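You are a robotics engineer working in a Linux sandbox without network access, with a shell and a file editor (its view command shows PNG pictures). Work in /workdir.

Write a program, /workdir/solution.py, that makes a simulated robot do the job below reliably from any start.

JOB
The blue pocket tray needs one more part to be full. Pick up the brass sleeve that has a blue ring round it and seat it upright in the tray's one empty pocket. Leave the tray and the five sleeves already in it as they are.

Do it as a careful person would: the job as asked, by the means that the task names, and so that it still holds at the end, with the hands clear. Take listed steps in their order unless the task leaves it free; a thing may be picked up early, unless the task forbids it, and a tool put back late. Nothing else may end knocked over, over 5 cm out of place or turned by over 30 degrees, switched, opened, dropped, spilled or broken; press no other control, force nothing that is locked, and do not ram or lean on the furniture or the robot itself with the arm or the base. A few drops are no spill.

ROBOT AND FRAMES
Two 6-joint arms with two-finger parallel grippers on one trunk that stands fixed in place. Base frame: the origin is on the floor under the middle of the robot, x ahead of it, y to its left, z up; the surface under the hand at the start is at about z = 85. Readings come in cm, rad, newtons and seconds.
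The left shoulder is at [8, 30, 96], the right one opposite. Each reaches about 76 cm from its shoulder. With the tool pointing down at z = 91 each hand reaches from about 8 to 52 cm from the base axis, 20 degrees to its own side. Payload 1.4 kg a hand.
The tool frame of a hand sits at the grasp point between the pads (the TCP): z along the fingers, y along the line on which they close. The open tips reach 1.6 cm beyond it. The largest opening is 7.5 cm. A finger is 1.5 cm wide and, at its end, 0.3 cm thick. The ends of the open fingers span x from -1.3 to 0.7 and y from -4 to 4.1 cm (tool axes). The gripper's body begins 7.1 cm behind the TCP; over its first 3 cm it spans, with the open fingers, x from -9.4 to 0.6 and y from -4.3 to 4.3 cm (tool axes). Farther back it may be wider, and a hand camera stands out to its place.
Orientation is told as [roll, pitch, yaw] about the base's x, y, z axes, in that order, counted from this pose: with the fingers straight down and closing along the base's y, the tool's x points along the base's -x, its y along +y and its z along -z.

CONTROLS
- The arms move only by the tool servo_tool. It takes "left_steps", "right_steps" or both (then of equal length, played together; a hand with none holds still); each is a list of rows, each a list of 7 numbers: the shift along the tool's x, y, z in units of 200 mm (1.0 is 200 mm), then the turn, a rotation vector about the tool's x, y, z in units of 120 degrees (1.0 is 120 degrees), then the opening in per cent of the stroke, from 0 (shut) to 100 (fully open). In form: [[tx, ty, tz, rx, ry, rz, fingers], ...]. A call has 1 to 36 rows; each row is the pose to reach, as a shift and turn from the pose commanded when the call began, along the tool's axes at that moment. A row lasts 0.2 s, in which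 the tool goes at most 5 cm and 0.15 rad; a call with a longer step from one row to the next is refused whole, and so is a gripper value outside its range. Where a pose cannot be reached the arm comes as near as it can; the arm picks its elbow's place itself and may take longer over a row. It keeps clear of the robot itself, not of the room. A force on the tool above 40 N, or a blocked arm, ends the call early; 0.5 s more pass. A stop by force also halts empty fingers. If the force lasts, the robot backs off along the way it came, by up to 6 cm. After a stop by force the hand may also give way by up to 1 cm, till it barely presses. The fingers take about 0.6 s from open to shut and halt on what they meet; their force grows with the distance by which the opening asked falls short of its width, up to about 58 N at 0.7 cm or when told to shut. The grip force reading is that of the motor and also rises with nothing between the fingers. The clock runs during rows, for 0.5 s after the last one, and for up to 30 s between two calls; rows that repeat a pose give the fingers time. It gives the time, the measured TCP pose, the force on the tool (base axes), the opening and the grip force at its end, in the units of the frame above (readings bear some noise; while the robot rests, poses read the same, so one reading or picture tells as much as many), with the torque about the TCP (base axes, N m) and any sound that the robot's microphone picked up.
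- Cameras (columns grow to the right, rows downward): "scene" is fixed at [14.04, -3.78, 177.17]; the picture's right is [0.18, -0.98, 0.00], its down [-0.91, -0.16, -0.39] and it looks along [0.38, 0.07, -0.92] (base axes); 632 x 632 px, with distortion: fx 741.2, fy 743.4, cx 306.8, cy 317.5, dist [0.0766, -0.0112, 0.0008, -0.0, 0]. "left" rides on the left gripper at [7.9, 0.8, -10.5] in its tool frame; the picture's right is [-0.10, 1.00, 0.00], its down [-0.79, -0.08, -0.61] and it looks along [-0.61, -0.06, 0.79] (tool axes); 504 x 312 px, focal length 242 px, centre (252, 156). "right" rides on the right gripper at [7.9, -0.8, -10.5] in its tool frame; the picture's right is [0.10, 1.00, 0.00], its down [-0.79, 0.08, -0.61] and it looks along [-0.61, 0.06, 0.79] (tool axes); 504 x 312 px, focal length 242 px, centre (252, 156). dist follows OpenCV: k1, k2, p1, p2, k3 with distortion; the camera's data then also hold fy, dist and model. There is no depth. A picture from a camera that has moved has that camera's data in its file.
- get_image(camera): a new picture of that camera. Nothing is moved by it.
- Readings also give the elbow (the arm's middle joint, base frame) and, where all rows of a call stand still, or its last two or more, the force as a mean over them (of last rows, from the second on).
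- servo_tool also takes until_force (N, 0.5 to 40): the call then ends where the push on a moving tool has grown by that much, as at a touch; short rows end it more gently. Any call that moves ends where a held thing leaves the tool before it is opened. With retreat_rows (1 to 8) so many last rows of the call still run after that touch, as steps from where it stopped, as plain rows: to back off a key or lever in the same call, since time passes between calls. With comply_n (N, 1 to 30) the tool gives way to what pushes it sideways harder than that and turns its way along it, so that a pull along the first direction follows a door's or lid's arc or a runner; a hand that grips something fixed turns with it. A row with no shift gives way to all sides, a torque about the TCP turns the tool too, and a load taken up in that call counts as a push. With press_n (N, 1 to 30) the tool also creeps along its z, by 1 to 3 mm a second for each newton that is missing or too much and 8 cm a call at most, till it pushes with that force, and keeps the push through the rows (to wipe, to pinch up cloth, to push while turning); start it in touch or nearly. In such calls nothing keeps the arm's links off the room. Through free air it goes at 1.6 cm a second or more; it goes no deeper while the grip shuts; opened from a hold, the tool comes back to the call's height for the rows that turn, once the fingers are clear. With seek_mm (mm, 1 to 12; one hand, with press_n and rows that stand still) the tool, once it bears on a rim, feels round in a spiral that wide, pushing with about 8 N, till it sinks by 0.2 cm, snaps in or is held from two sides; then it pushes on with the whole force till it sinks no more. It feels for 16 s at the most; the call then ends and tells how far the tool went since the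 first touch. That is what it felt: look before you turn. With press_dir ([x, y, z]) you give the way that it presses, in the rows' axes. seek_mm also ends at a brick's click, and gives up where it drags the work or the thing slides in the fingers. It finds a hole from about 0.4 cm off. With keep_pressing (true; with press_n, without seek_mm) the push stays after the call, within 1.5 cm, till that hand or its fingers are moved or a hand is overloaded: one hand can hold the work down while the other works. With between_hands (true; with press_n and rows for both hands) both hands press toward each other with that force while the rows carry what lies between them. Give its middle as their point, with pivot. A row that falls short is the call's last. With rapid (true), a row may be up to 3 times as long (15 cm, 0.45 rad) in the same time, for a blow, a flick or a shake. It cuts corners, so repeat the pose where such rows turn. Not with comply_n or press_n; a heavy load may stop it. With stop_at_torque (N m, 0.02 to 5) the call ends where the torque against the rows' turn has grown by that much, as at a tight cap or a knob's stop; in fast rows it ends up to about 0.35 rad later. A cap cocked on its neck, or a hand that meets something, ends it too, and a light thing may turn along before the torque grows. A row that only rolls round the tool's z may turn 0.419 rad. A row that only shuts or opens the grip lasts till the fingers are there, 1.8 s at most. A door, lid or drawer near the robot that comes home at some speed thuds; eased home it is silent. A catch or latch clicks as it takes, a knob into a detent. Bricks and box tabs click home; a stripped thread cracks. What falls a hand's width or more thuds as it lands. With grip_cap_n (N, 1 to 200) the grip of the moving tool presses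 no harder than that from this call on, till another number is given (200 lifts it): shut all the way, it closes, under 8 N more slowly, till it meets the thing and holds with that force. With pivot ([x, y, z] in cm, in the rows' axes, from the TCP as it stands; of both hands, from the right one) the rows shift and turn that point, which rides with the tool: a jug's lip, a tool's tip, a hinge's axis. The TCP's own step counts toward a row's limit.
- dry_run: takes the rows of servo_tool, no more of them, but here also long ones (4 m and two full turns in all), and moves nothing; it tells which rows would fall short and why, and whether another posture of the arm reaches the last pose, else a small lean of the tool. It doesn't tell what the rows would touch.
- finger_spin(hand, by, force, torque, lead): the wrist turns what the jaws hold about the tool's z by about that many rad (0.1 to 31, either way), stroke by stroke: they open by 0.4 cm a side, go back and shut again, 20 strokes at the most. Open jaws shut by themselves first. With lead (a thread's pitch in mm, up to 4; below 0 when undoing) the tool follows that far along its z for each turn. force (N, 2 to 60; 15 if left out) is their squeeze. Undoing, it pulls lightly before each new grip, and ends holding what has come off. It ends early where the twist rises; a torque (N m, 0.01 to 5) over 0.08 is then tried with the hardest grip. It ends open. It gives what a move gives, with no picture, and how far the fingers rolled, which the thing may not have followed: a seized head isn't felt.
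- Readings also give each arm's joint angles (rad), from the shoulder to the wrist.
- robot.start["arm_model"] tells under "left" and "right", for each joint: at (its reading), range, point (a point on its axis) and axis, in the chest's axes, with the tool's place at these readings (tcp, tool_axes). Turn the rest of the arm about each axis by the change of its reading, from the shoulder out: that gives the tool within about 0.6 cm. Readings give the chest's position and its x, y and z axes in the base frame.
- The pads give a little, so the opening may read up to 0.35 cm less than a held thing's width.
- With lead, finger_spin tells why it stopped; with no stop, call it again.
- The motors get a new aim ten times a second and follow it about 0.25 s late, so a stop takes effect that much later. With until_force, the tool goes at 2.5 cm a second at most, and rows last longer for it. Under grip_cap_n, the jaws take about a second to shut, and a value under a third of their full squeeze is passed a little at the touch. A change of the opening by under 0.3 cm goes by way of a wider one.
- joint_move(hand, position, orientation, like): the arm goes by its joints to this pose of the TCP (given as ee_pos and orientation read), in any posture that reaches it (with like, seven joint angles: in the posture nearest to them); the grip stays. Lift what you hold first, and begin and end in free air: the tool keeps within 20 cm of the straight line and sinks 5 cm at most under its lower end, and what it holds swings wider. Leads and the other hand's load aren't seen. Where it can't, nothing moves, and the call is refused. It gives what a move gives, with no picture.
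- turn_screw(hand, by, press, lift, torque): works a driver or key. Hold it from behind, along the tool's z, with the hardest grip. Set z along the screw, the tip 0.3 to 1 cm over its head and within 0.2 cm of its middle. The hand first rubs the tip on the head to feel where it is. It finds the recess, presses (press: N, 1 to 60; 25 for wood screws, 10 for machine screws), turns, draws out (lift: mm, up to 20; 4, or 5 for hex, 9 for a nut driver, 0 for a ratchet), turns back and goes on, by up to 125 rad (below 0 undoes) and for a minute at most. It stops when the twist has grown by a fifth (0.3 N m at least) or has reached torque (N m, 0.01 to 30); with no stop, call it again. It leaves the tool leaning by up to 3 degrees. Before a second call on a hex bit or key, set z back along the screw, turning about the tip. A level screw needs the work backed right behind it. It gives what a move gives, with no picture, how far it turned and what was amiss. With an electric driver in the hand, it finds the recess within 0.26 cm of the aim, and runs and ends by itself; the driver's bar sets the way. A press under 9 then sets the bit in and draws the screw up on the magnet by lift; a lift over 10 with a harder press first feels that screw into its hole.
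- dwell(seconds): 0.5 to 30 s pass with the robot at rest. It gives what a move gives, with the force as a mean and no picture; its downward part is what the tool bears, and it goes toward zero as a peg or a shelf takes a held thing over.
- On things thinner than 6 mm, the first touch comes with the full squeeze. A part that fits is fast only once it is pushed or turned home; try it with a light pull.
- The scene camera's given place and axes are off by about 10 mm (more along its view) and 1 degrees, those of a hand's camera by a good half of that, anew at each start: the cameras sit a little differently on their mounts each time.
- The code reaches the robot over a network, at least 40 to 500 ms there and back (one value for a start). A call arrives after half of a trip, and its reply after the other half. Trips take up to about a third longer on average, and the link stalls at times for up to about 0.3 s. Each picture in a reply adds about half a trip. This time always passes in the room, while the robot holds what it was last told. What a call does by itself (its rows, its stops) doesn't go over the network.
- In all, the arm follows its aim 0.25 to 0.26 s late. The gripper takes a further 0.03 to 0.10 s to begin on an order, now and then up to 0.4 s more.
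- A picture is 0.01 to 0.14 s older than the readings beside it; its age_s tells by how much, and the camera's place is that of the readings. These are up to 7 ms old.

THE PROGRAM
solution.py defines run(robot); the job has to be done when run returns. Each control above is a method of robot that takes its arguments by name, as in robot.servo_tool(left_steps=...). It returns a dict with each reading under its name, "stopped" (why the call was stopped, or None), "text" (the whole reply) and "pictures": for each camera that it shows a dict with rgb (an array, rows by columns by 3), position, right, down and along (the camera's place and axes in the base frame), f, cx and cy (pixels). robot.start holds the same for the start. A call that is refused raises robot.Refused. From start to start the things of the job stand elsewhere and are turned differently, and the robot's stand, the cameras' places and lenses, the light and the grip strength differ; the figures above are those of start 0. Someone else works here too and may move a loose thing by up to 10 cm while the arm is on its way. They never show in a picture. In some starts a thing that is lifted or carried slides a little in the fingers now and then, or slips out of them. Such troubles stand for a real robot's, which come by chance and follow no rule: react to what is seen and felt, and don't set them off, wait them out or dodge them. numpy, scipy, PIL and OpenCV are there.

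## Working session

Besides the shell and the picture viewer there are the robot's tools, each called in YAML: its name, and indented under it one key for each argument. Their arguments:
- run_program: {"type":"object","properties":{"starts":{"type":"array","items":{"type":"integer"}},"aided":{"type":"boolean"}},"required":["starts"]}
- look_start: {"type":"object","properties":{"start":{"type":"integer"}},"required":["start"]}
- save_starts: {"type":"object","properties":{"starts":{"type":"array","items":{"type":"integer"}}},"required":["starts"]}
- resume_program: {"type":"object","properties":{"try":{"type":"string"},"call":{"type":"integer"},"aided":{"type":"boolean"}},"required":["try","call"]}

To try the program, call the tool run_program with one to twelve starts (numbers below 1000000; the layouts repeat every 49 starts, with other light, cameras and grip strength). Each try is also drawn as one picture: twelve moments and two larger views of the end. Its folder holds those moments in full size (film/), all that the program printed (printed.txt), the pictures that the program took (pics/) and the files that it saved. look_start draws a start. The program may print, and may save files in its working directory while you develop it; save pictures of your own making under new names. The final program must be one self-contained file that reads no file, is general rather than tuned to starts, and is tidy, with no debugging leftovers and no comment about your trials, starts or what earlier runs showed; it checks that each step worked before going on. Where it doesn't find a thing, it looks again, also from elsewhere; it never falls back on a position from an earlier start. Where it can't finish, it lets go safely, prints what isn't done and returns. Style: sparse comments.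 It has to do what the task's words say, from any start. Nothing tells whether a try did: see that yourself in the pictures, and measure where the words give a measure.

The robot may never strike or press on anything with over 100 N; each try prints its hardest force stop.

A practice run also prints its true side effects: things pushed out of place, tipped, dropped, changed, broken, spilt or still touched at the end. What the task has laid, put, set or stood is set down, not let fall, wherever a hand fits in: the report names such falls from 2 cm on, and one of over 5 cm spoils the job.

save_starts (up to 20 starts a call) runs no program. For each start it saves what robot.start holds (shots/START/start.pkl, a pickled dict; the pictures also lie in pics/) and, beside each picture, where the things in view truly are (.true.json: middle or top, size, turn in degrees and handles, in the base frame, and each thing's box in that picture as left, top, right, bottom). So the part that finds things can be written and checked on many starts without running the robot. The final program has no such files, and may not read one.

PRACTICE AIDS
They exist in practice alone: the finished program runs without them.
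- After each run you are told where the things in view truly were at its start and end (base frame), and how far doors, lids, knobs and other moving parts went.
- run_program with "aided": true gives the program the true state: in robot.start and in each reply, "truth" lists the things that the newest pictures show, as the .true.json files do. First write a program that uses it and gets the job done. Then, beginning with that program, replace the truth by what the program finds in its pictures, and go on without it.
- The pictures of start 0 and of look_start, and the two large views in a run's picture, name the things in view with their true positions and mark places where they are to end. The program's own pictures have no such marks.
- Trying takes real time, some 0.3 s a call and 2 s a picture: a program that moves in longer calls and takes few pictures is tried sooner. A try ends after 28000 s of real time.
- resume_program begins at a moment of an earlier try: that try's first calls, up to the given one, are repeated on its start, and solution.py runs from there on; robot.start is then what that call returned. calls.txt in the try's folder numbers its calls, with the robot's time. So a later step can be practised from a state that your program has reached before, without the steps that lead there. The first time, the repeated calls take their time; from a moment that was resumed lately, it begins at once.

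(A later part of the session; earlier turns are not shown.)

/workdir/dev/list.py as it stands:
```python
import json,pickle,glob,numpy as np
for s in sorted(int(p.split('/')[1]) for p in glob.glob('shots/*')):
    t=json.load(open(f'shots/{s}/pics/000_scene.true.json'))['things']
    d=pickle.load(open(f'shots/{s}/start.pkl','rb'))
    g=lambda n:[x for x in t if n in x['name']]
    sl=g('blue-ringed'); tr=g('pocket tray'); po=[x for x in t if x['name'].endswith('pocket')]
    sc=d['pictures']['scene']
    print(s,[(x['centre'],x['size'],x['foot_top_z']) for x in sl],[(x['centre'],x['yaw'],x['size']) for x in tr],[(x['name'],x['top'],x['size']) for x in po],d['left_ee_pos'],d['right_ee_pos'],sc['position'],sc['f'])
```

View /workdir/dev/m0.png

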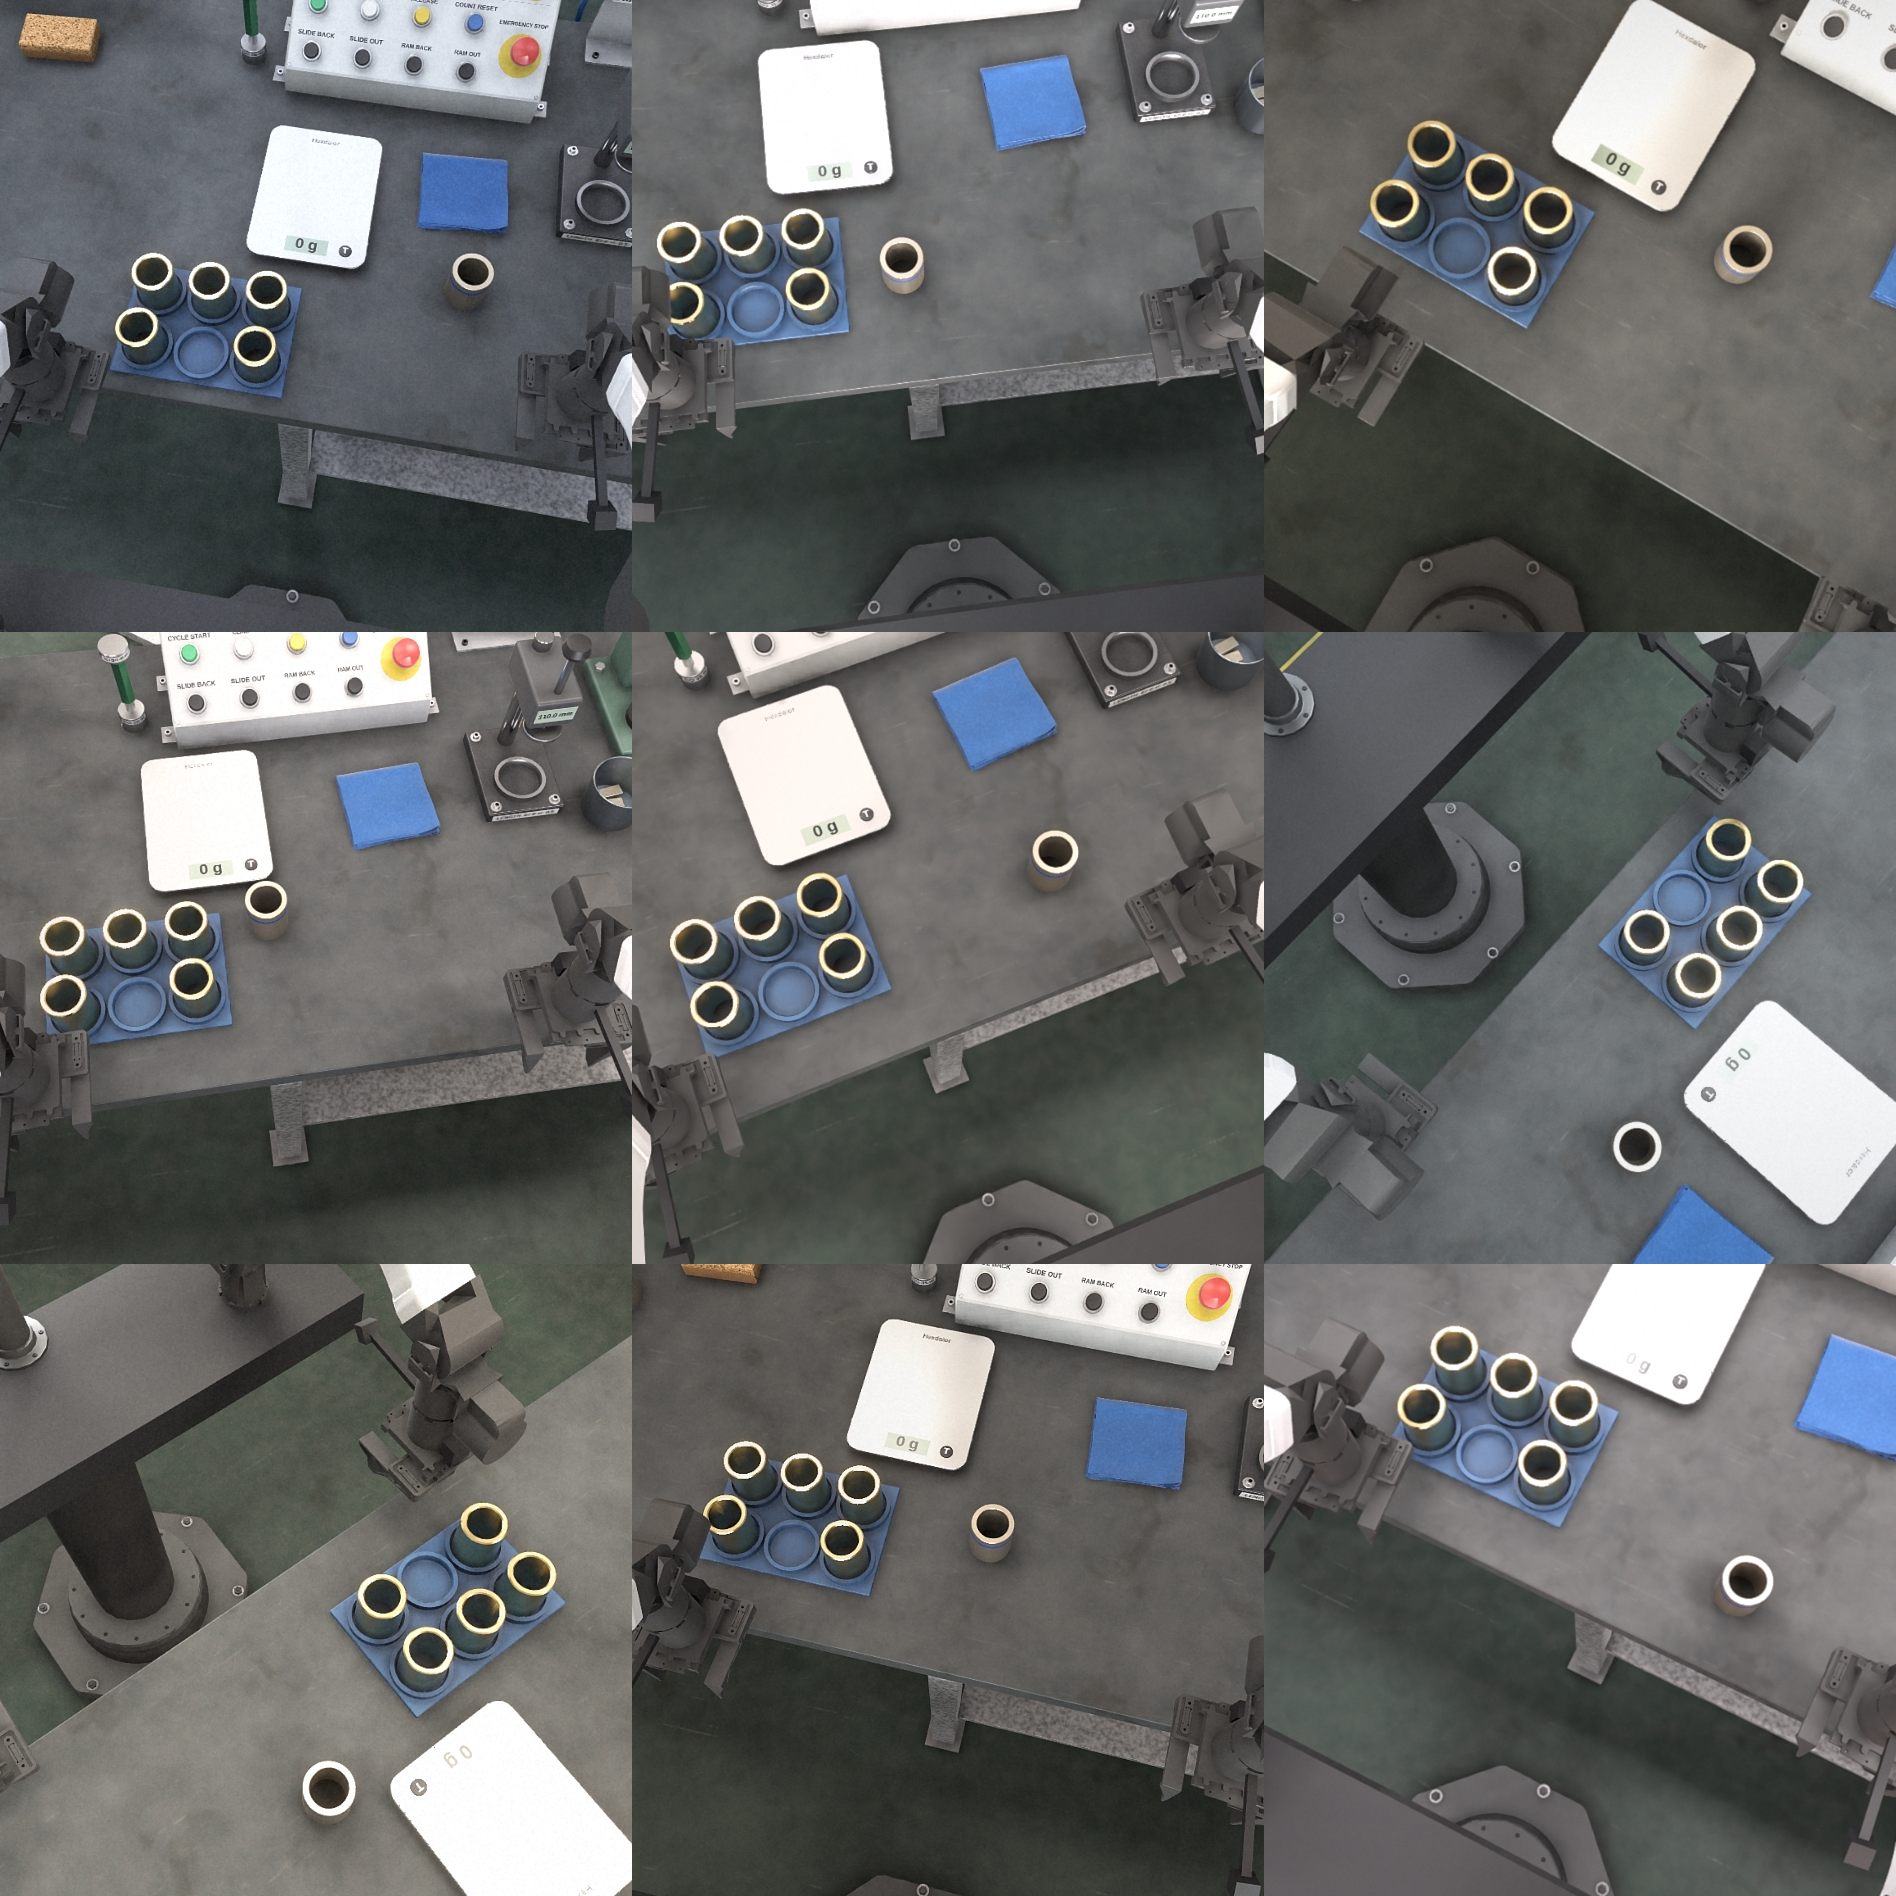

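View /workdir/dev/m1.png

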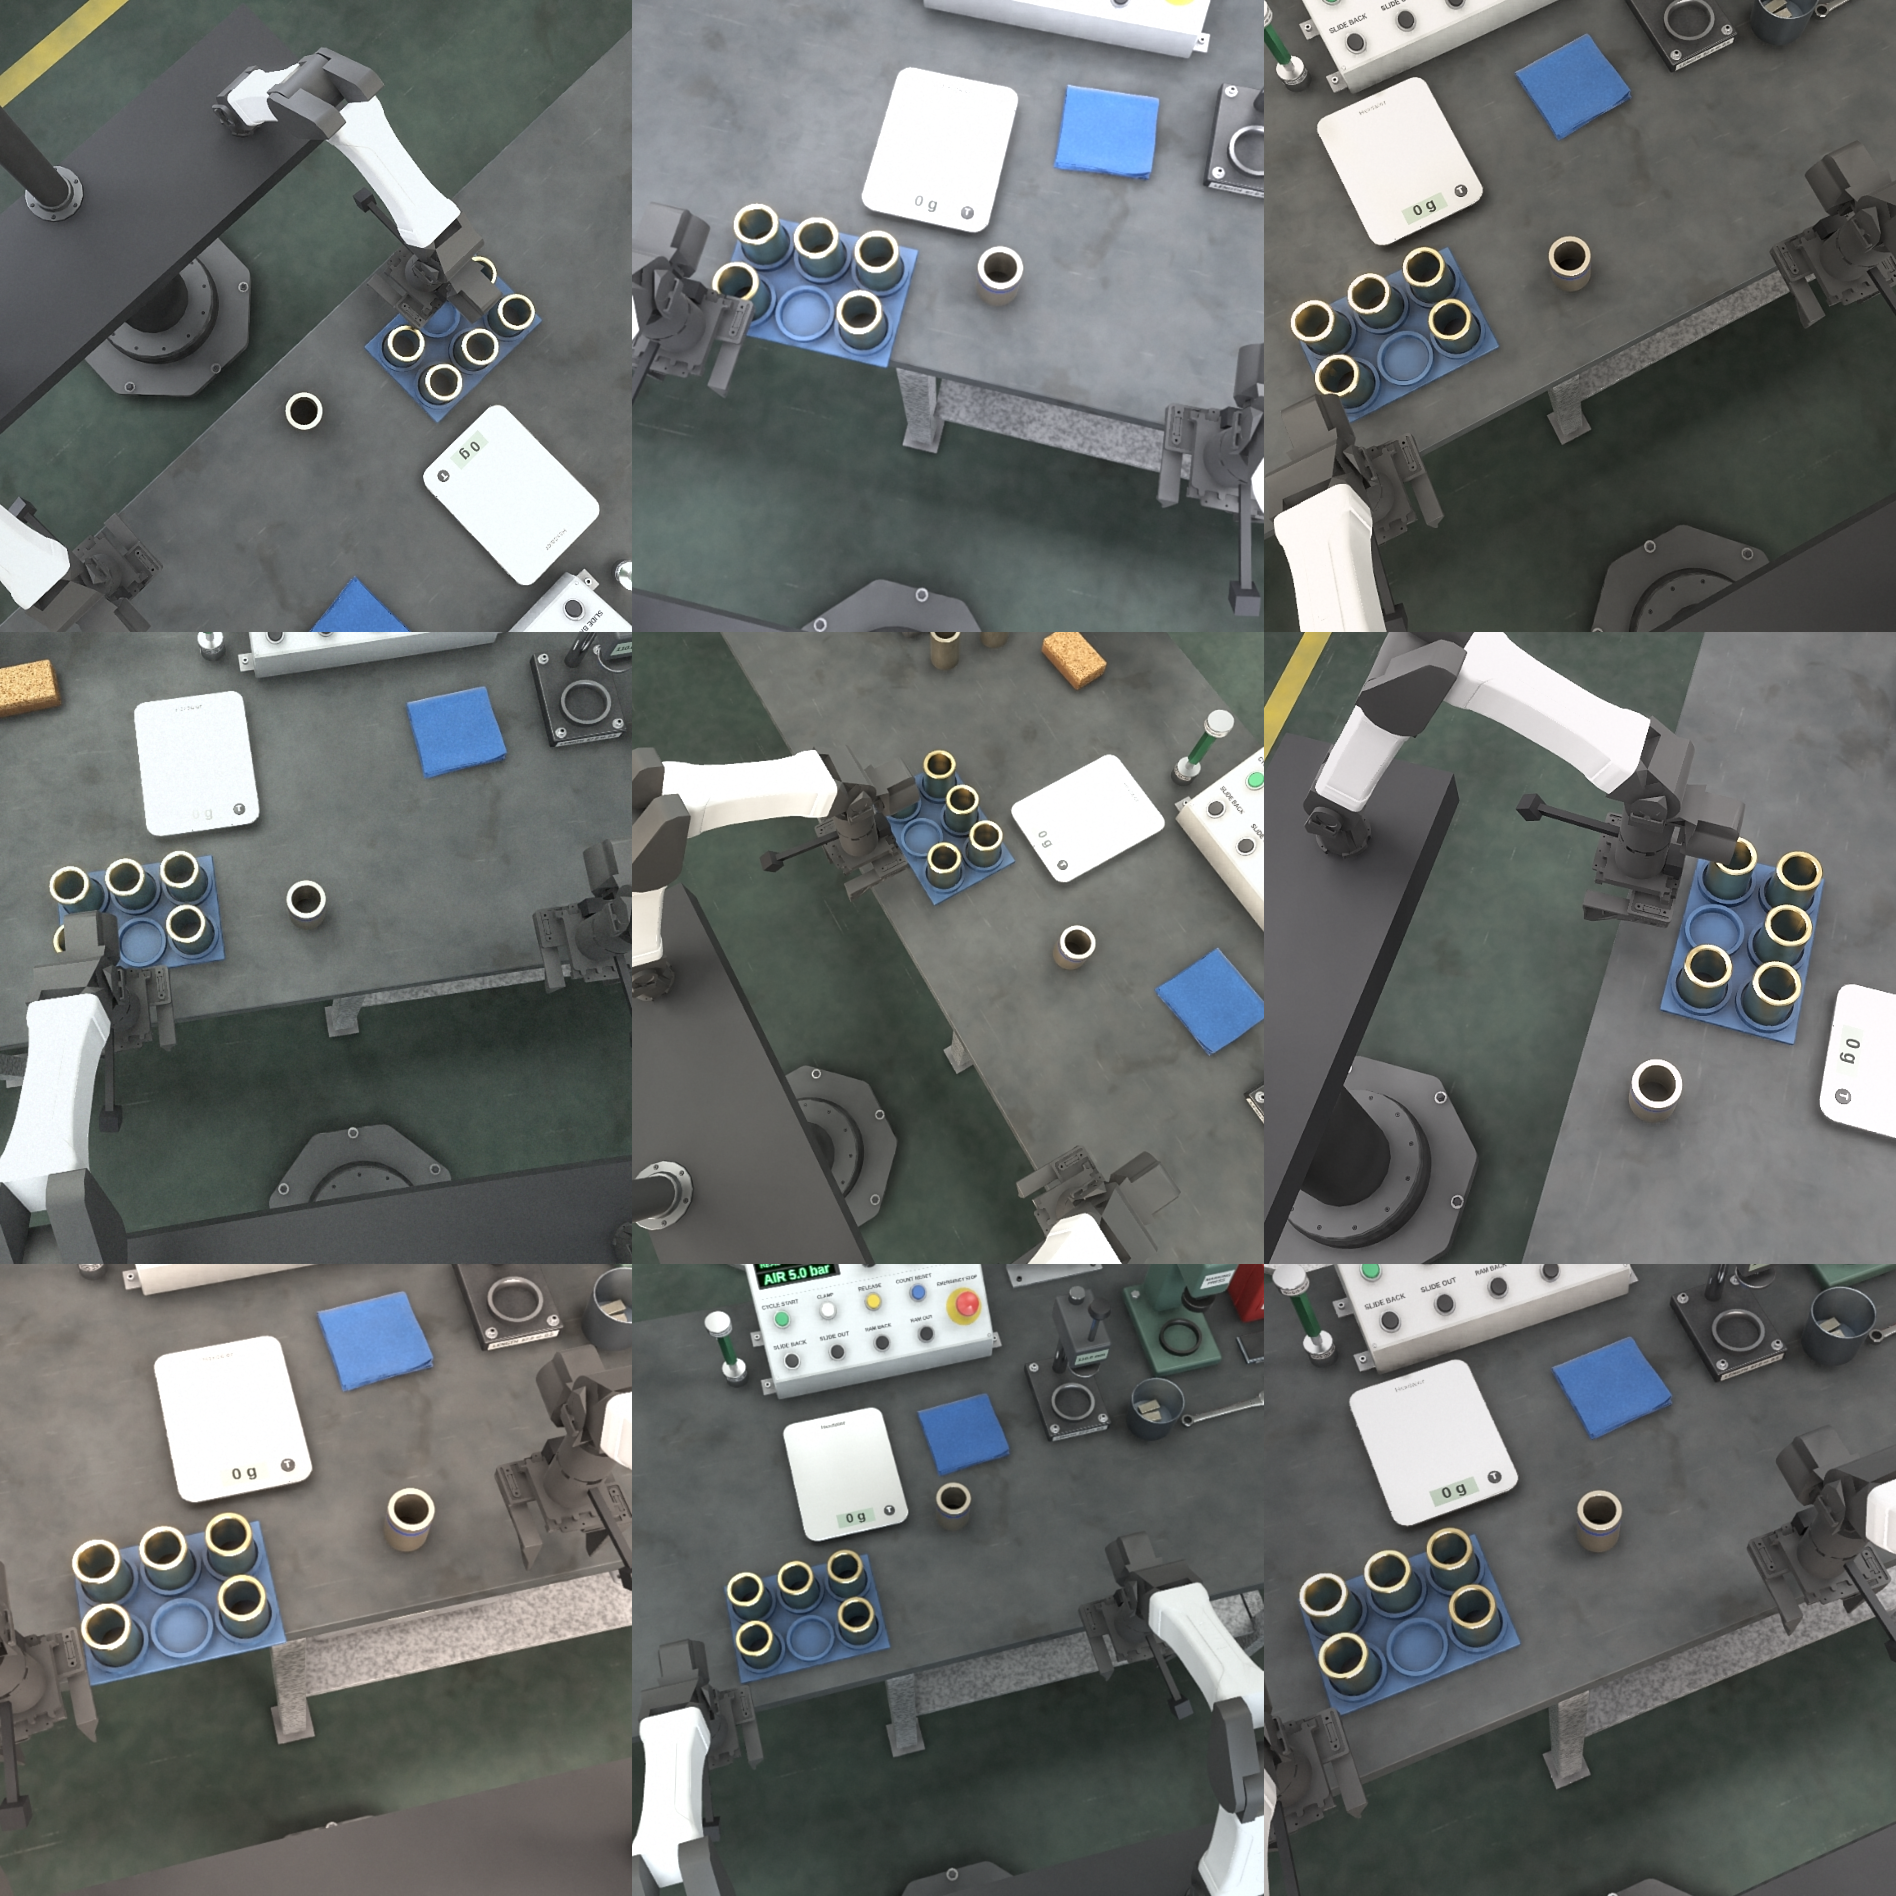

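View /workdir/dev/m3.png

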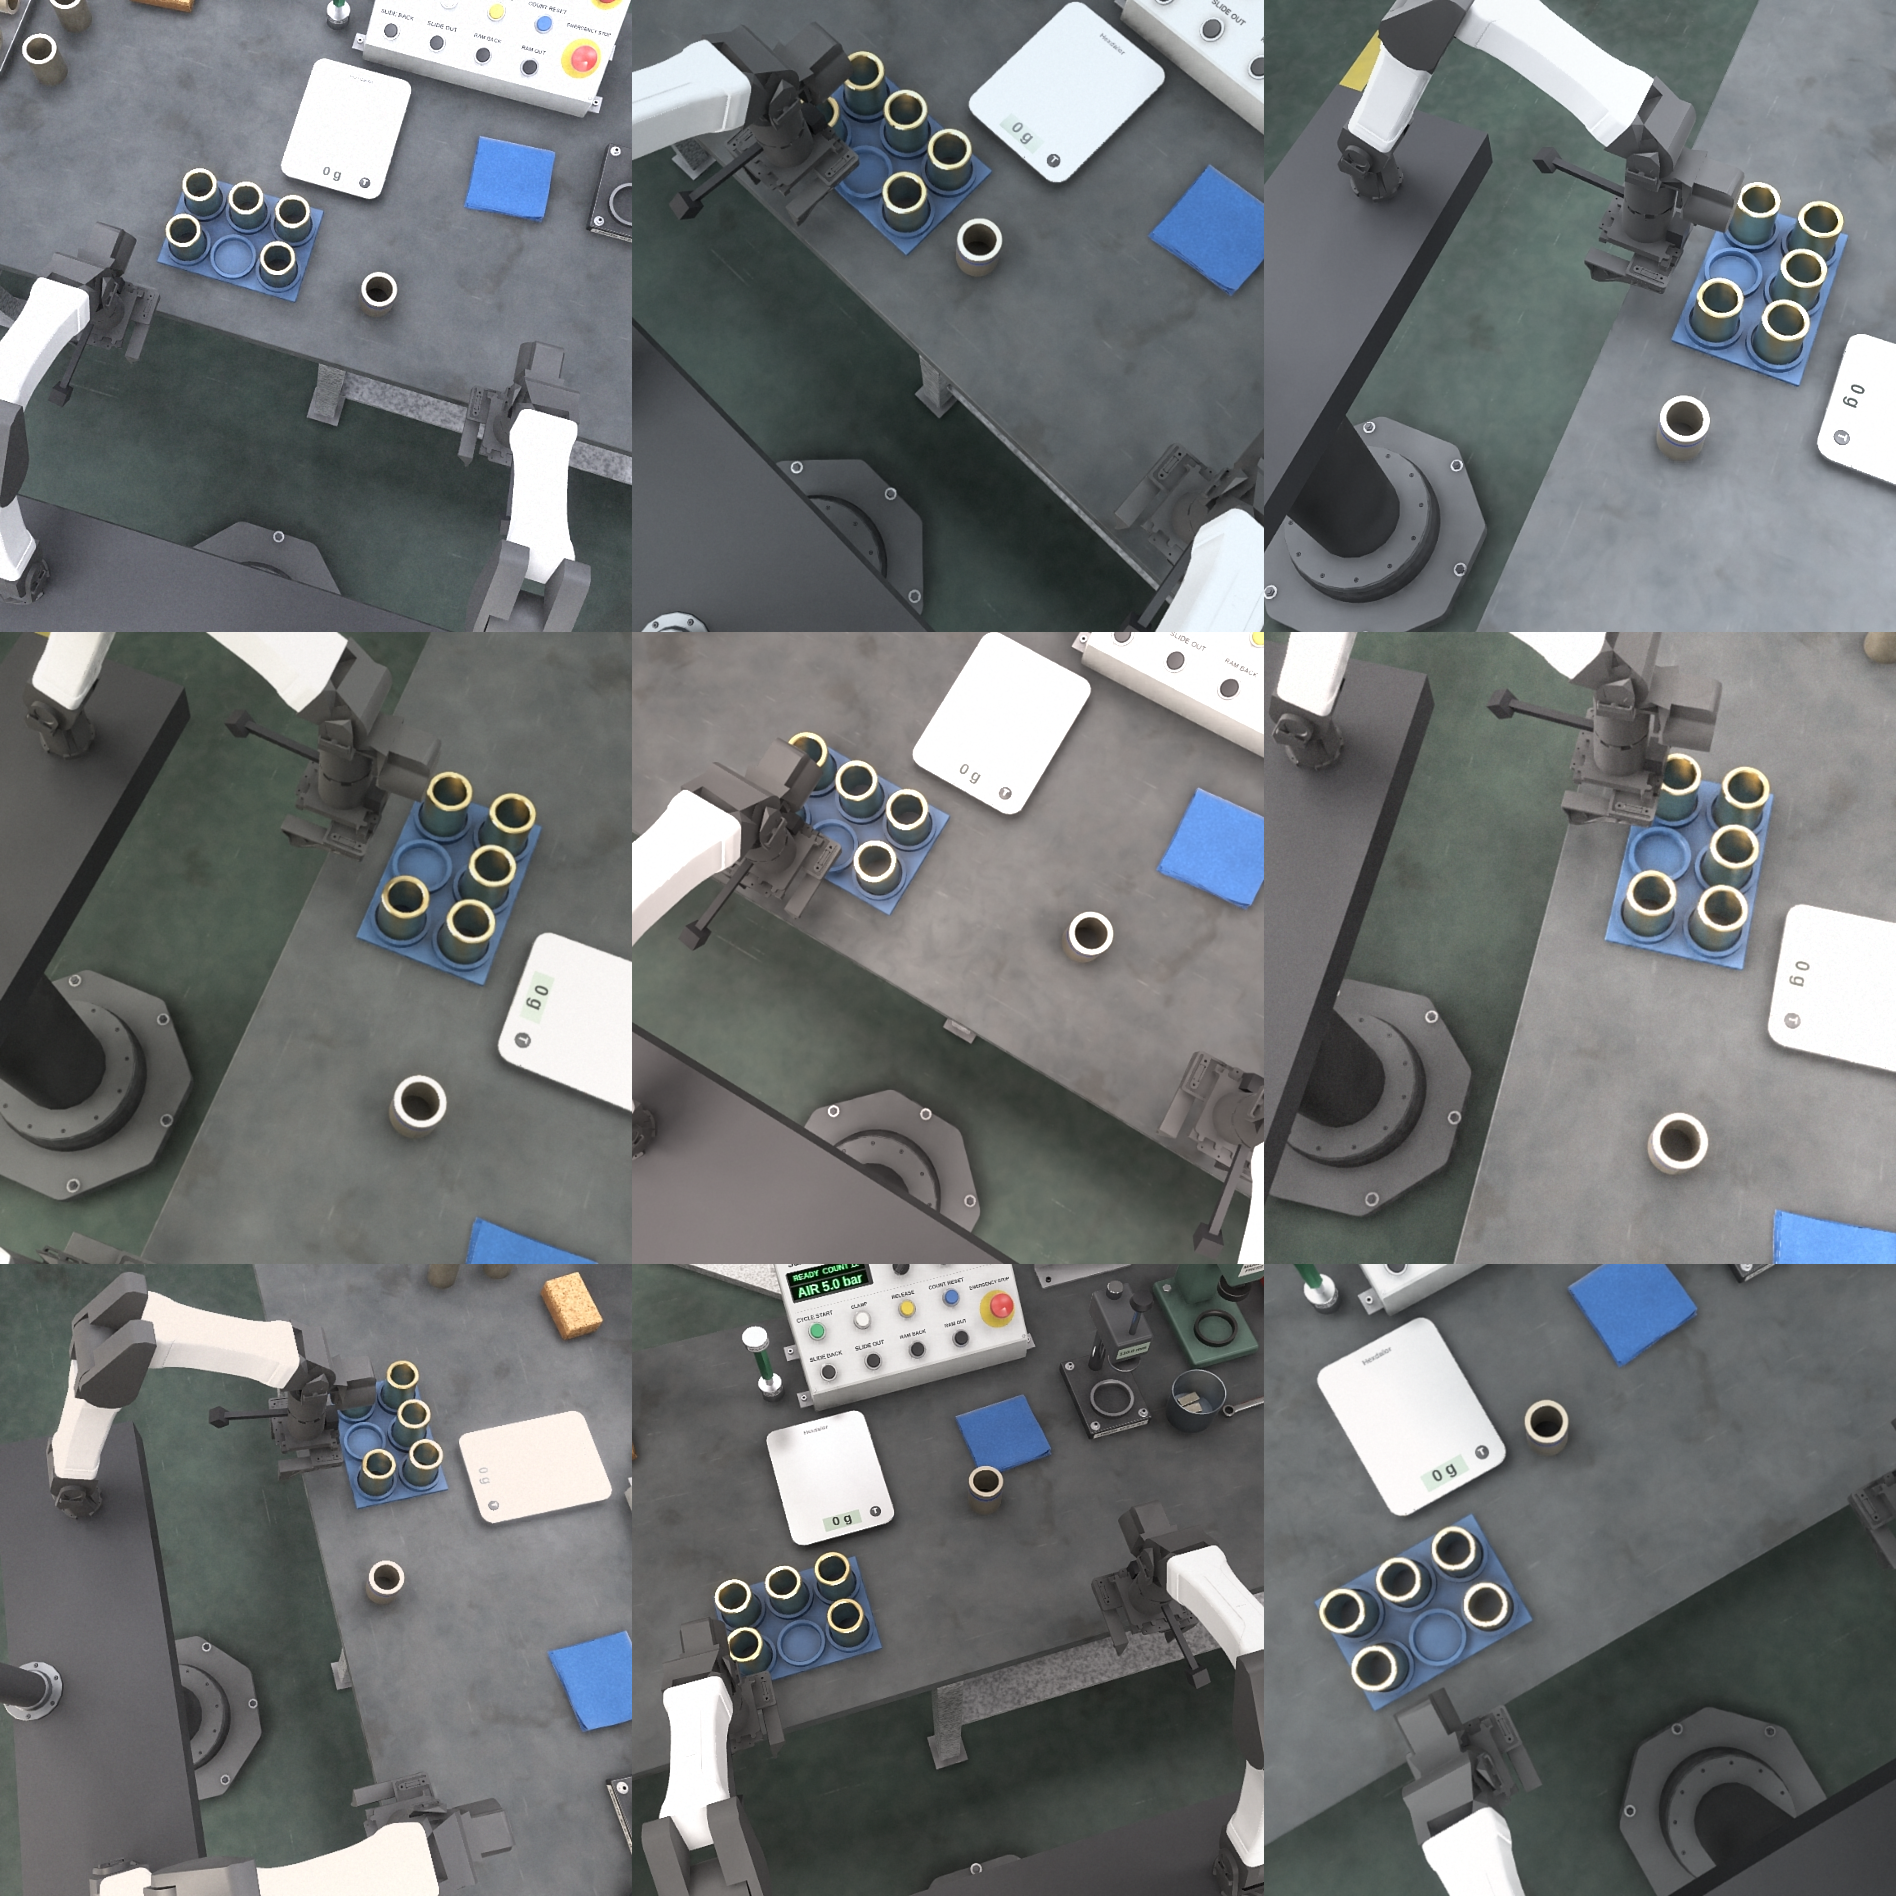

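save_starts:
  starts: [40,41,42,43,44,45,46,47,48,49,50,51,75,84,100,133,1002,5035,20026,300016]

```text
shots/40: start.pkl, pics/000_scene.true.json, pics/000_right.true.json, pics/000_left.true.json
shots/41: start.pkl, pics/000_scene.true.json, pics/000_right.true.json, pics/000_left.true.json
shots/42: start.pkl, pics/000_scene.true.json, pics/000_right.true.json, pics/000_left.true.json
shots/43: start.pkl, pics/000_scene.true.json, pics/000_right.true.json, pics/000_left.true.json
shots/44: start.pkl, pics/000_scene.true.json, pics/000_right.true.json, pics/000_left.true.json
shots/45: start.pkl, pics/000_scene.true.json, pics/000_right.true.json, pics/000_left.true.json
shots/46: start.pkl, pics/000_scene.true.json, pics/000_right.true.json, pics/000_left.true.json
shots/47: start.pkl, pics/000_scene.true.json, pics/000_right.true.json, pics/000_left.true.json
shots/48: start.pkl, pics/000_scene.true.json, pics/000_right.true.json, pics/000_left.true.json
shots/49: start.pkl, pics/000_scene.true.json, pics/000_right.true.json, pics/000_left.true.json
shots/50: start.pkl, pics/000_scene.true.json, pics/000_right.true.json, pics/000_left.true.json
shots/51: start.pkl, pics/000_scene.true.json, pics/000_right.true.json, pics/000_left.true.json
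shots/75: start.pkl, pics/000_scene.true.json, pics/000_right.true.json, pics/000_left.true.json
shots/84: start.pkl, pics/000_scene.true.json, pics/000_right.true.json, pics/000_left.true.json
shots/100: start.pkl, pics/000_scene.true.json, pics/000_right.true.json, pics/000_left.true.json
shots/133: start.pkl, pics/000_scene.true.json, pics/000_right.true.json, pics/000_left.true.json
shots/1002: start.pkl, pics/000_scene.true.json, pics/000_right.true.json, pics/000_left.true.json
shots/5035: start.pkl, pics/000_scene.true.json, pics/000_right.true.json, pics/000_left.true.json
shots/20026: start.pkl, pics/000_scene.true.json, pics/000_right.true.json, pics/000_left.true.json
shots/300016: start.pkl, pics/000_scene.true.json, pics/000_right.true.json, pics/000_left.true.json
```

```bash
cd /workdir; python3 dev/list.py | tail -20 | cut -c1-260; python3 - <<'E'
import json,glob,collections
c=collections.Counter()
for p in glob.glob('/workdir/shots/*/pics/*.true.json'):
    for x in json.load(open(p))['things']: c[x['name']]+=1
print(c)
for s in (13,27,34):
    for x in json.load(open(f'/workdir/shots/{s}/pics/000_scene.true.json'))['things']:
        print(s,x['name'],x.get('centre'),x.get('size'))
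E
```

```text
40 [([77.0, -9.0, 88.2], [5.3, 5.3, 6.4], [85.0, 91.3])] [([59.0, 16.4, 85.8], -90.0, [23.0, 16.0, 1.6])] [('front middle pocket', [55.1, 16.4, 85.6], [5.9, 5.9])] [39.7, 29.93, 88.49] [39.71, -30.06, 88.24] [ 44.93  22.26 179.82] 825.9
41 [([58.4, 5.4, 88.2], [5.3, 5.3, 6.4], [85.0, 91.3])] [([59.0, 29.9, 85.8], -90.0, [23.0, 16.0, 1.6])] [('front middle pocket', [55.1, 29.9, 85.6], [5.9, 5.9])] [39.66, 29.71, 88.54] [39.82, -29.79, 88.41] [ 35.29  11.9  181.65] 650.5
42 [([50.6, 11.6, 88.2], [5.3, 5.3, 6.4], [85.0, 91.3])] [([59.0, 33.7, 85.8], -90.0, [23.0, 16.0, 1.6])] [('front middle pocket', [55.1, 33.7, 85.6], [5.9, 5.9])] [39.84, 30.25, 88.51] [39.74, -30.3, 88.35] [ 51.5    4.18 185.29] 852.9
43 [([67.5, -5.9, 88.2], [5.3, 5.3, 6.4], [85.0, 91.3])] [([64.0, 24.0, 85.8], -90.0, [23.0, 16.0, 1.6])] [('front middle pocket', [60.1, 24.0, 85.6], [5.9, 5.9])] [39.37, 29.99, 89.25] [39.67, -30.14, 88.47] [ 55.43 -17.04 181.06] 852.9
44 [([64.4, -10.9, 88.2], [5.3, 5.3, 6.4], [85.0, 91.3])] [([57.4, 15.0, 85.8], -90.0, [23.0, 16.0, 1.6])] [('front middle pocket', [53.5, 15.0, 85.6], [5.9, 5.9])] [39.73, 30.06, 88.58] [39.7, -30.33, 88.43] [ 38.99   6.06 180.65] 745.9
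45 [([63.3, -20.4, 88.2], [5.3, 5.3, 6.4], [85.0, 91.3])] [([59.0, 15.2, 85.8], -90.0, [23.0, 16.0, 1.6])] [('front middle pocket', [55.1, 15.2, 85.6], [5.9, 5.9])] [39.77, 29.81, 88.5] [39.77, -30.32, 88.43] [ 31.12   1.82 179.41] 769.6
46 [([71.9, -11.2, 88.2], [5.3, 5.3, 6.4], [85.0, 91.3])] [([60.3, 20.0, 85.8], -90.0, [23.0, 16.0, 1.6])] [('front middle pocket', [56.4, 20.0, 85.6], [5.9, 5.9])] [39.76, 30.3, 88.54] [39.67, -30.16, 88.46] [ 24.54  -6.41 177.52] 778.7
47 [([59.0, 3.3, 88.2], [5.3, 5.3, 6.4], [85.0, 91.3])] [([59.0, 33.8, 85.8], -90.0, [23.0, 16.0, 1.6])] [('front middle pocket', [55.1, 33.8, 85.6], [5.9, 5.9])] [39.41, 30.26, 88.95] [39.8, -30.03, 88.53] [ 59.76  21.26 181.88] 772.3
48 [([46.7, -3.1, 88.2], [5.3, 5.3, 6.4], [85.0, 91.3])] [([54.0, 27.6, 85.8], -90.0, [23.0, 16.0, 1.6])] [('front middle pocket', [50.1, 27.6, 85.6], [5.9, 5.9])] [39.75, 29.82, 88.56] [39.74, -30.27, 88.45] [ 64.43 -15.45 176.96] 780.9
49 [([60.3, -18.5, 88.2], [5.3, 5.3, 6.4], [85.0, 91.3])] [([48.9, 15.0, 85.8], -90.0, [23.0, 16.0, 1.6])] [('front middle pocket', [45.0, 15.0, 85.6], [5.9, 5.9])] [30.77, 30.21, 88.53] [39.39, -30.01, 88.45] [ 24.2   10.53 179.48] 627.0
50 [([58.0, 3.7, 88.2], [5.3, 5.3, 6.4], [85.0, 91.3])] [([59.0, 22.9, 85.8], -90.0, [23.0, 16.0, 1.6])] [('front middle pocket', [55.1, 22.9, 85.6], [5.9, 5.9])] [39.77, 30.12, 88.48] [39.65, -30.32, 88.45] [ 69.22  20.33 174.55] 852.9
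51 [([75.3, -0.8, 88.2], [5.3, 5.3, 6.4], [85.0, 91.3])] [([64.0, 27.9, 85.8], -90.0, [23.0, 16.0, 1.6])] [('front middle pocket', [60.1, 27.9, 85.6], [5.9, 5.9])] [39.47, 30.09, 88.73] [39.77, -30.1, 88.43] [ 66.51  -1.1  184.4 ] 821.8
75 [([76.1, 6.6, 88.2], [5.3, 5.3, 6.4], [85.0, 91.3])] [([59.0, 34.0, 85.8], -90.0, [23.0, 16.0, 1.6])] [('front middle pocket', [55.1, 34.0, 85.6], [5.9, 5.9])] [39.69, 29.93, 88.56] [39.74, -30.05, 88.44] [ 52.29 -19.66 183.21] 831.7
84 [([76.1, 1.8, 88.2], [5.3, 5.3, 6.4], [85.0, 91.3])] [([64.0, 26.9, 85.8], -90.0, [23.0, 16.0, 1.6])] [('front middle pocket', [60.1, 26.9, 85.6], [5.9, 5.9])] [39.8, 29.91, 88.55] [39.95, -30.15, 88.46] [ 29.32  10.4  178.88] 672.4
100 [([75.3, -0.8, 88.2], [5.3, 5.3, 6.4], [85.0, 91.3])] [([64.0, 27.9, 85.8], -90.0, [23.0, 16.0, 1.6])] [('front middle pocket', [60.1, 27.9, 85.6], [5.9, 5.9])] [39.56, 30.09, 88.75] [39.81, -30.05, 88.56] [ 30.02   1.08 180.11] 710.0
133 [([76.1, 1.8, 88.2], [5.3, 5.3, 6.4], [85.0, 91.3])] [([64.0, 26.9, 85.8], -90.0, [23.0, 16.0, 1.6])] [('front middle pocket', [60.1, 26.9, 85.6], [5.9, 5.9])] [39.81, 30.28, 88.7] [39.98, -29.96, 88.61] [ 27.75  11.49 178.19] 674.3
1002 [([51.9, -3.1, 88.2], [5.3, 5.3, 6.4], [85.0, 91.3])] [([59.0, 24.2, 85.8], -90.0, [23.0, 16.0, 1.6])] [('front middle pocket', [55.1, 24.2, 85.6], [5.9, 5.9])] [39.73, 29.78, 88.57] [39.9, -30.26, 88.48] [ 37.04  25.81 176.02] 852.9
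5035 [([49.5, 6.5, 88.2], [5.3, 5.3, 6.4], [85.0, 91.3])] [([59.0, 27.2, 85.8], -90.0, [23.0, 16.0, 1.6])] [('front middle pocket', [55.1, 27.2, 85.6], [5.9, 5.9])] [39.42, 30.26, 89.12] [39.94, -29.97, 88.57] [ 16.13   6.07 214.95] 852.9
20026 [([70.6, -15.4, 88.2], [5.3, 5.3, 6.4], [85.0, 91.3])] [([59.0, 18.8, 85.8], -90.0, [23.0, 16.0, 1.6])] [('front middle pocket', [55.1, 18.8, 85.6], [5.9, 5.9])] [39.79, 30.0, 88.53] [39.4, -30.04, 88.43] [ 29.62   0.39 179.31] 753.6
300016 [([70.0, -14.0, 88.2], [5.3, 5.3, 6.4], [85.0, 91.3])] [([64.0, 11.6, 85.8], -90.0, [23.0, 16.0, 1.6])] [('front middle pocket', [60.1, 11.6, 85.6], [5.9, 5.9])] [39.4, 30.23, 88.79] [39.75, -30.04, 88.49] [ 32.27  -2.28 180.3 ] 835.5
Counter({'turned brass sleeve': 900, 'blue-ringed brass sleeve': 180, 'front middle pocket': 180, 'pocket tray': 180, 'parts scale tare button': 162, 'cleaning cloth': 105, 'parts scale': 75, 'offcut tin': 63, 'brass offcut': 45, 'spanner': 27, 'gauge plunger': 21, 'brass sleeve': 9})
13 blue-ringed brass sleeve [66.0, 0.6, 88.2] [5.3, 5.3, 6.4]
13 front middle pocket None [5.9, 5.9]
13 turned brass sleeve [55.1, 22.8, 88.9] [5.3, 5.3, 6.7]
13 turned brass sleeve [55.1, 37.8, 88.9] [5.3, 5.3, 6.7]
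13 pocket tray [59.0, 30.3, 85.8] [23.0, 16.0, 1.6]
13 turned brass sleeve [62.9, 30.3, 88.9] [5.3, 5.3, 6.7]
13 turned brass sleeve [62.9, 22.8, 88.9] [5.3, 5.3, 6.7]
13 turned brass sleeve [62.9, 37.8, 88.9] [5.3, 5.3, 6.7]
13 parts scale tare button [72.9, 13.8, 86.9] None
13 parts scale [81.5, 19.3, 85.9] [17.0, 22.0, 1.8]
13 cleaning cloth [81.0, -17.0, 85.3] None
27 blue-ringed brass sleeve [60.1, -6.7, 88.2] [5.3, 5.3, 6.4]
27 front middle pocket None [5.9, 5.9]
27 turned brass sleeve [60.1, 24.3, 88.9] [5.3, 5.3, 6.7]
27 pocket tray [64.0, 16.8, 85.8] [23.0, 16.0, 1.6]
27 turned brass sleeve [67.9, 24.3, 88.9] [5.3, 5.3, 6.7]
27 turned brass sleeve [60.1, 9.3, 88.9] [5.3, 5.3, 6.7]
27 turned brass sleeve [67.9, 16.8, 88.9] [5.3, 5.3, 6.7]
27 turned brass sleeve [67.9, 9.3, 88.9] [5.3, 5.3, 6.7]
34 blue-ringed brass sleeve [70.6, -15.4, 88.2] [5.3, 5.3, 6.4]
34 front middle pocket None [5.9, 5.9]
34 turned brass sleeve [55.1, 26.3, 88.9] [5.3, 5.3, 6.7]
34 pocket tray [59.0, 18.8, 85.8] [23.0, 16.0, 1.6]
34 turned brass sleeve [62.9, 26.3, 88.9] [5.3, 5.3, 6.7]
34 turned brass sleeve [55.1, 11.3, 88.9] [5.3, 5.3, 6.7]
34 turned brass sleeve [62.9, 18.8, 88.9] [5.3, 5.3, 6.7]
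34 turned brass sleeve [62.9, 11.3, 88.9] [5.3, 5.3, 6.7]
34 cleaning cloth [81.0, -22.0, 85.3] None
34 parts scale tare button [72.9, 2.3, 86.9] None
34 offcut tin [76.0, -53.5, 88.0] [8.6, 8.4, 6.0]
34 brass offcut [76.0, -53.5, 85.7] [3.4, 1.6, 0.7]
```

```bash
cd /workdir; cat > dev/kin.py <<'E'
import numpy as np, pickle
from scipy.spatial.transform import Rotation as Rot
def fk(m,q,chest=np.array([0,0,96.]),frames=False):
    R=np.eye(3); t=np.zeros(3); pts=[];ax=[]
    for i in range(7):
        a=np.array(m['axis'][i],float); p=np.array(m['point'][i],float)
        pts.append(R@p+t+chest); ax.append(R@a)
        if np.linalg.norm(a)<.5: continue
        Ri=Rot.from_rotvec(a/np.linalg.norm(a)*(q[i]-m['at'][i])).as_matrix()
        t=R@(p-Ri@p)+t; R=R@Ri
    P=R@np.array(m['tcp'])+t+chest; A=R@np.array(m['tool_axes']).T
    return (P,A,np.array(pts),np.array(ax)) if frames else (P,A)
def ik(m,P,A,q0=None):
    from scipy.optimize import least_squares
    idx=[0,1,3,4,5,6]; rg=np.array(m['range'])[idx]
    def full(x):
        q=np.zeros(7); q[idx]=x; return q
    def r(x):
        p,a=fk(m,full(x)); return np.r_[p-P,20*Rot.from_matrix(a@A.T).as_rotvec()]
    x0=np.array(m['at'] if q0 is None else q0)[idx]
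    s=least_squares(r,np.clip(x0,rg[:,0]+1e-3,rg[:,1]-1e-3),bounds=(rg[:,0],rg[:,1]))
    return full(s.x),np.linalg.norm(s.fun)
D=np.diag([-1.,1,-1])
def ori(yaw,tilt): return Rot.from_euler('ZY',[yaw,-tilt]).as_matrix()@D
E
python3 - <<'E'
import sys; sys.path.insert(0,'/workdir/dev')
from kin import *
d=pickle.load(open('/workdir/shots/0/start.pkl','rb')); m=d['arm_model']['left']
for th in range(0,91,10):
    last=None
    for r in np.arange(30,80,.5):
        q,e=ik(m,np.array([6+r,30,90.]),ori(0,np.radians(th)),last[1] if last else None)
        if e<.05: last=(r,q)
    print(th,last[0],last[1].round(2), 'cam dz',round(10.5*np.cos(np.radians(th))-7.9*np.sin(np.radians(th)),1))
import json
out=[]
for s in range(49):
    t=json.load(open(f'/workdir/shots/{s}/pics/000_scene.true.json'))['things']
    c=[x for x in t if 'blue-r' in x['name']][0]['centre']; p=[x for x in t if x['name'].endswith('pocket')][0]['top']
    out.append((round(min(np.hypot(c[0]-6,c[1]-30),np.hypot(c[0]-6,c[1]+30)),1),s,round(np.hypot(c[0]-6,c[1]-30),1),round(np.hypot(c[0]-6,c[1]+30),1),round(np.hypot(p[0]-6,p[1]-30),1),round(np.hypot(p[0]-6,p[1]+30),1)))
for o in sorted(out): print(*o)
E
```

```text
0 45.0 [0.   1.02 0.   0.61 1.5  1.57 0.  ] cam dz 10.5
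10 50.0 [0.   1.16 0.   0.33 1.48 1.57 0.  ] cam dz 9.0
20 54.5 [0.   1.21 0.   0.24 1.34 1.57 0.  ] cam dz 7.2
30 59.0 [0.   1.24 0.   0.24 1.14 1.57 0.  ] cam dz 5.1
40 63.0 [0.   1.15 0.   0.48 0.81 1.57 0.  ] cam dz 3.0
50 67.5 [0.   1.26 0.   0.35 0.65 1.57 0.  ] cam dz 0.7
60 71.0 [ 0.    1.28  0.    0.45  0.37  1.57 -0.  ] cam dz -1.6
70 74.0 [ 0.    1.34  0.    0.46  0.12  1.57 -0.  ] cam dz -3.8
80 76.5 [ 0.    1.52  0.    0.24 -0.02  1.57 -0.  ] cam dz -6.0
90 77.5 [ 0.    1.53  0.    0.38 -0.34  1.57 -0.  ] cam dz -7.9
45.1 15 60.8 45.1 38.5 57.3
47.0 36 47.0 50.8 45.2 66.7
48.0 9 48.0 53.7 44.1 74.4
48.2 42 48.2 61.0 49.2 80.4
48.5 24 64.9 48.5 48.5 64.4
48.8 48 52.5 48.8 44.2 72.5
49.4 37 49.4 56.8 49.2 75.4
50.0 8 64.0 50.0 50.2 69.8
51.4 28 51.4 59.7 44.3 71.0
51.4 39 51.4 54.8 44.7 68.6
52.0 14 52.0 59.7 49.1 77.0
52.5 33 52.5 57.3 49.1 77.8
52.9 4 71.9 52.9 51.2 66.9
53.2 22 56.6 53.2 49.4 73.1
53.6 29 53.6 64.9 49.3 80.7
54.8 31 62.4 54.8 44.2 72.7
55.1 25 69.6 55.1 50.4 69.2
55.5 0 72.8 55.5 41.8 59.5
56.3 12 56.3 61.1 49.1 76.6
56.7 32 64.1 56.7 44.4 70.5
57.9 41 57.9 63.2 49.1 77.5
58.1 45 76.3 58.1 51.3 66.7
58.3 1 58.3 62.0 49.6 72.2
58.3 17 68.9 58.3 51.4 66.4
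58.9 27 65.4 58.9 55.7 71.5
59.1 20 59.1 62.3 49.1 78.3
59.3 47 59.3 62.6 49.2 80.5
60.9 11 64.2 60.9 54.8 74.5
61.4 44 71.3 61.4 49.8 65.4
61.7 10 63.9 61.7 46.6 67.6
62.1 21 63.6 62.1 49.2 75.2
63.6 5 73.8 63.6 48.3 64.3
65.0 3 65.0 67.2 50.1 70.1
65.2 30 65.2 66.5 49.1 77.5
65.7 18 68.4 65.7 49.7 71.7
66.0 38 77.7 66.0 57.1 68.2
66.1 43 71.2 66.1 54.4 76.4
66.2 34 79.0 66.2 50.4 69.2
66.8 13 66.8 67.4 49.1 77.8
66.9 19 66.9 68.7 55.1 73.5
67.5 6 70.0 67.5 49.8 71.4
67.7 7 68.1 67.7 54.4 76.8
68.4 16 77.7 68.4 52.7 67.6
68.5 23 73.0 68.5 49.8 71.2
68.5 46 77.7 68.5 51.4 71.0
73.9 26 73.9 79.1 49.3 80.7
74.0 40 81.0 74.0 50.9 67.6
75.2 2 75.8 75.2 54.1 79.2
75.6 35 75.6 77.0 54.2 78.5
```

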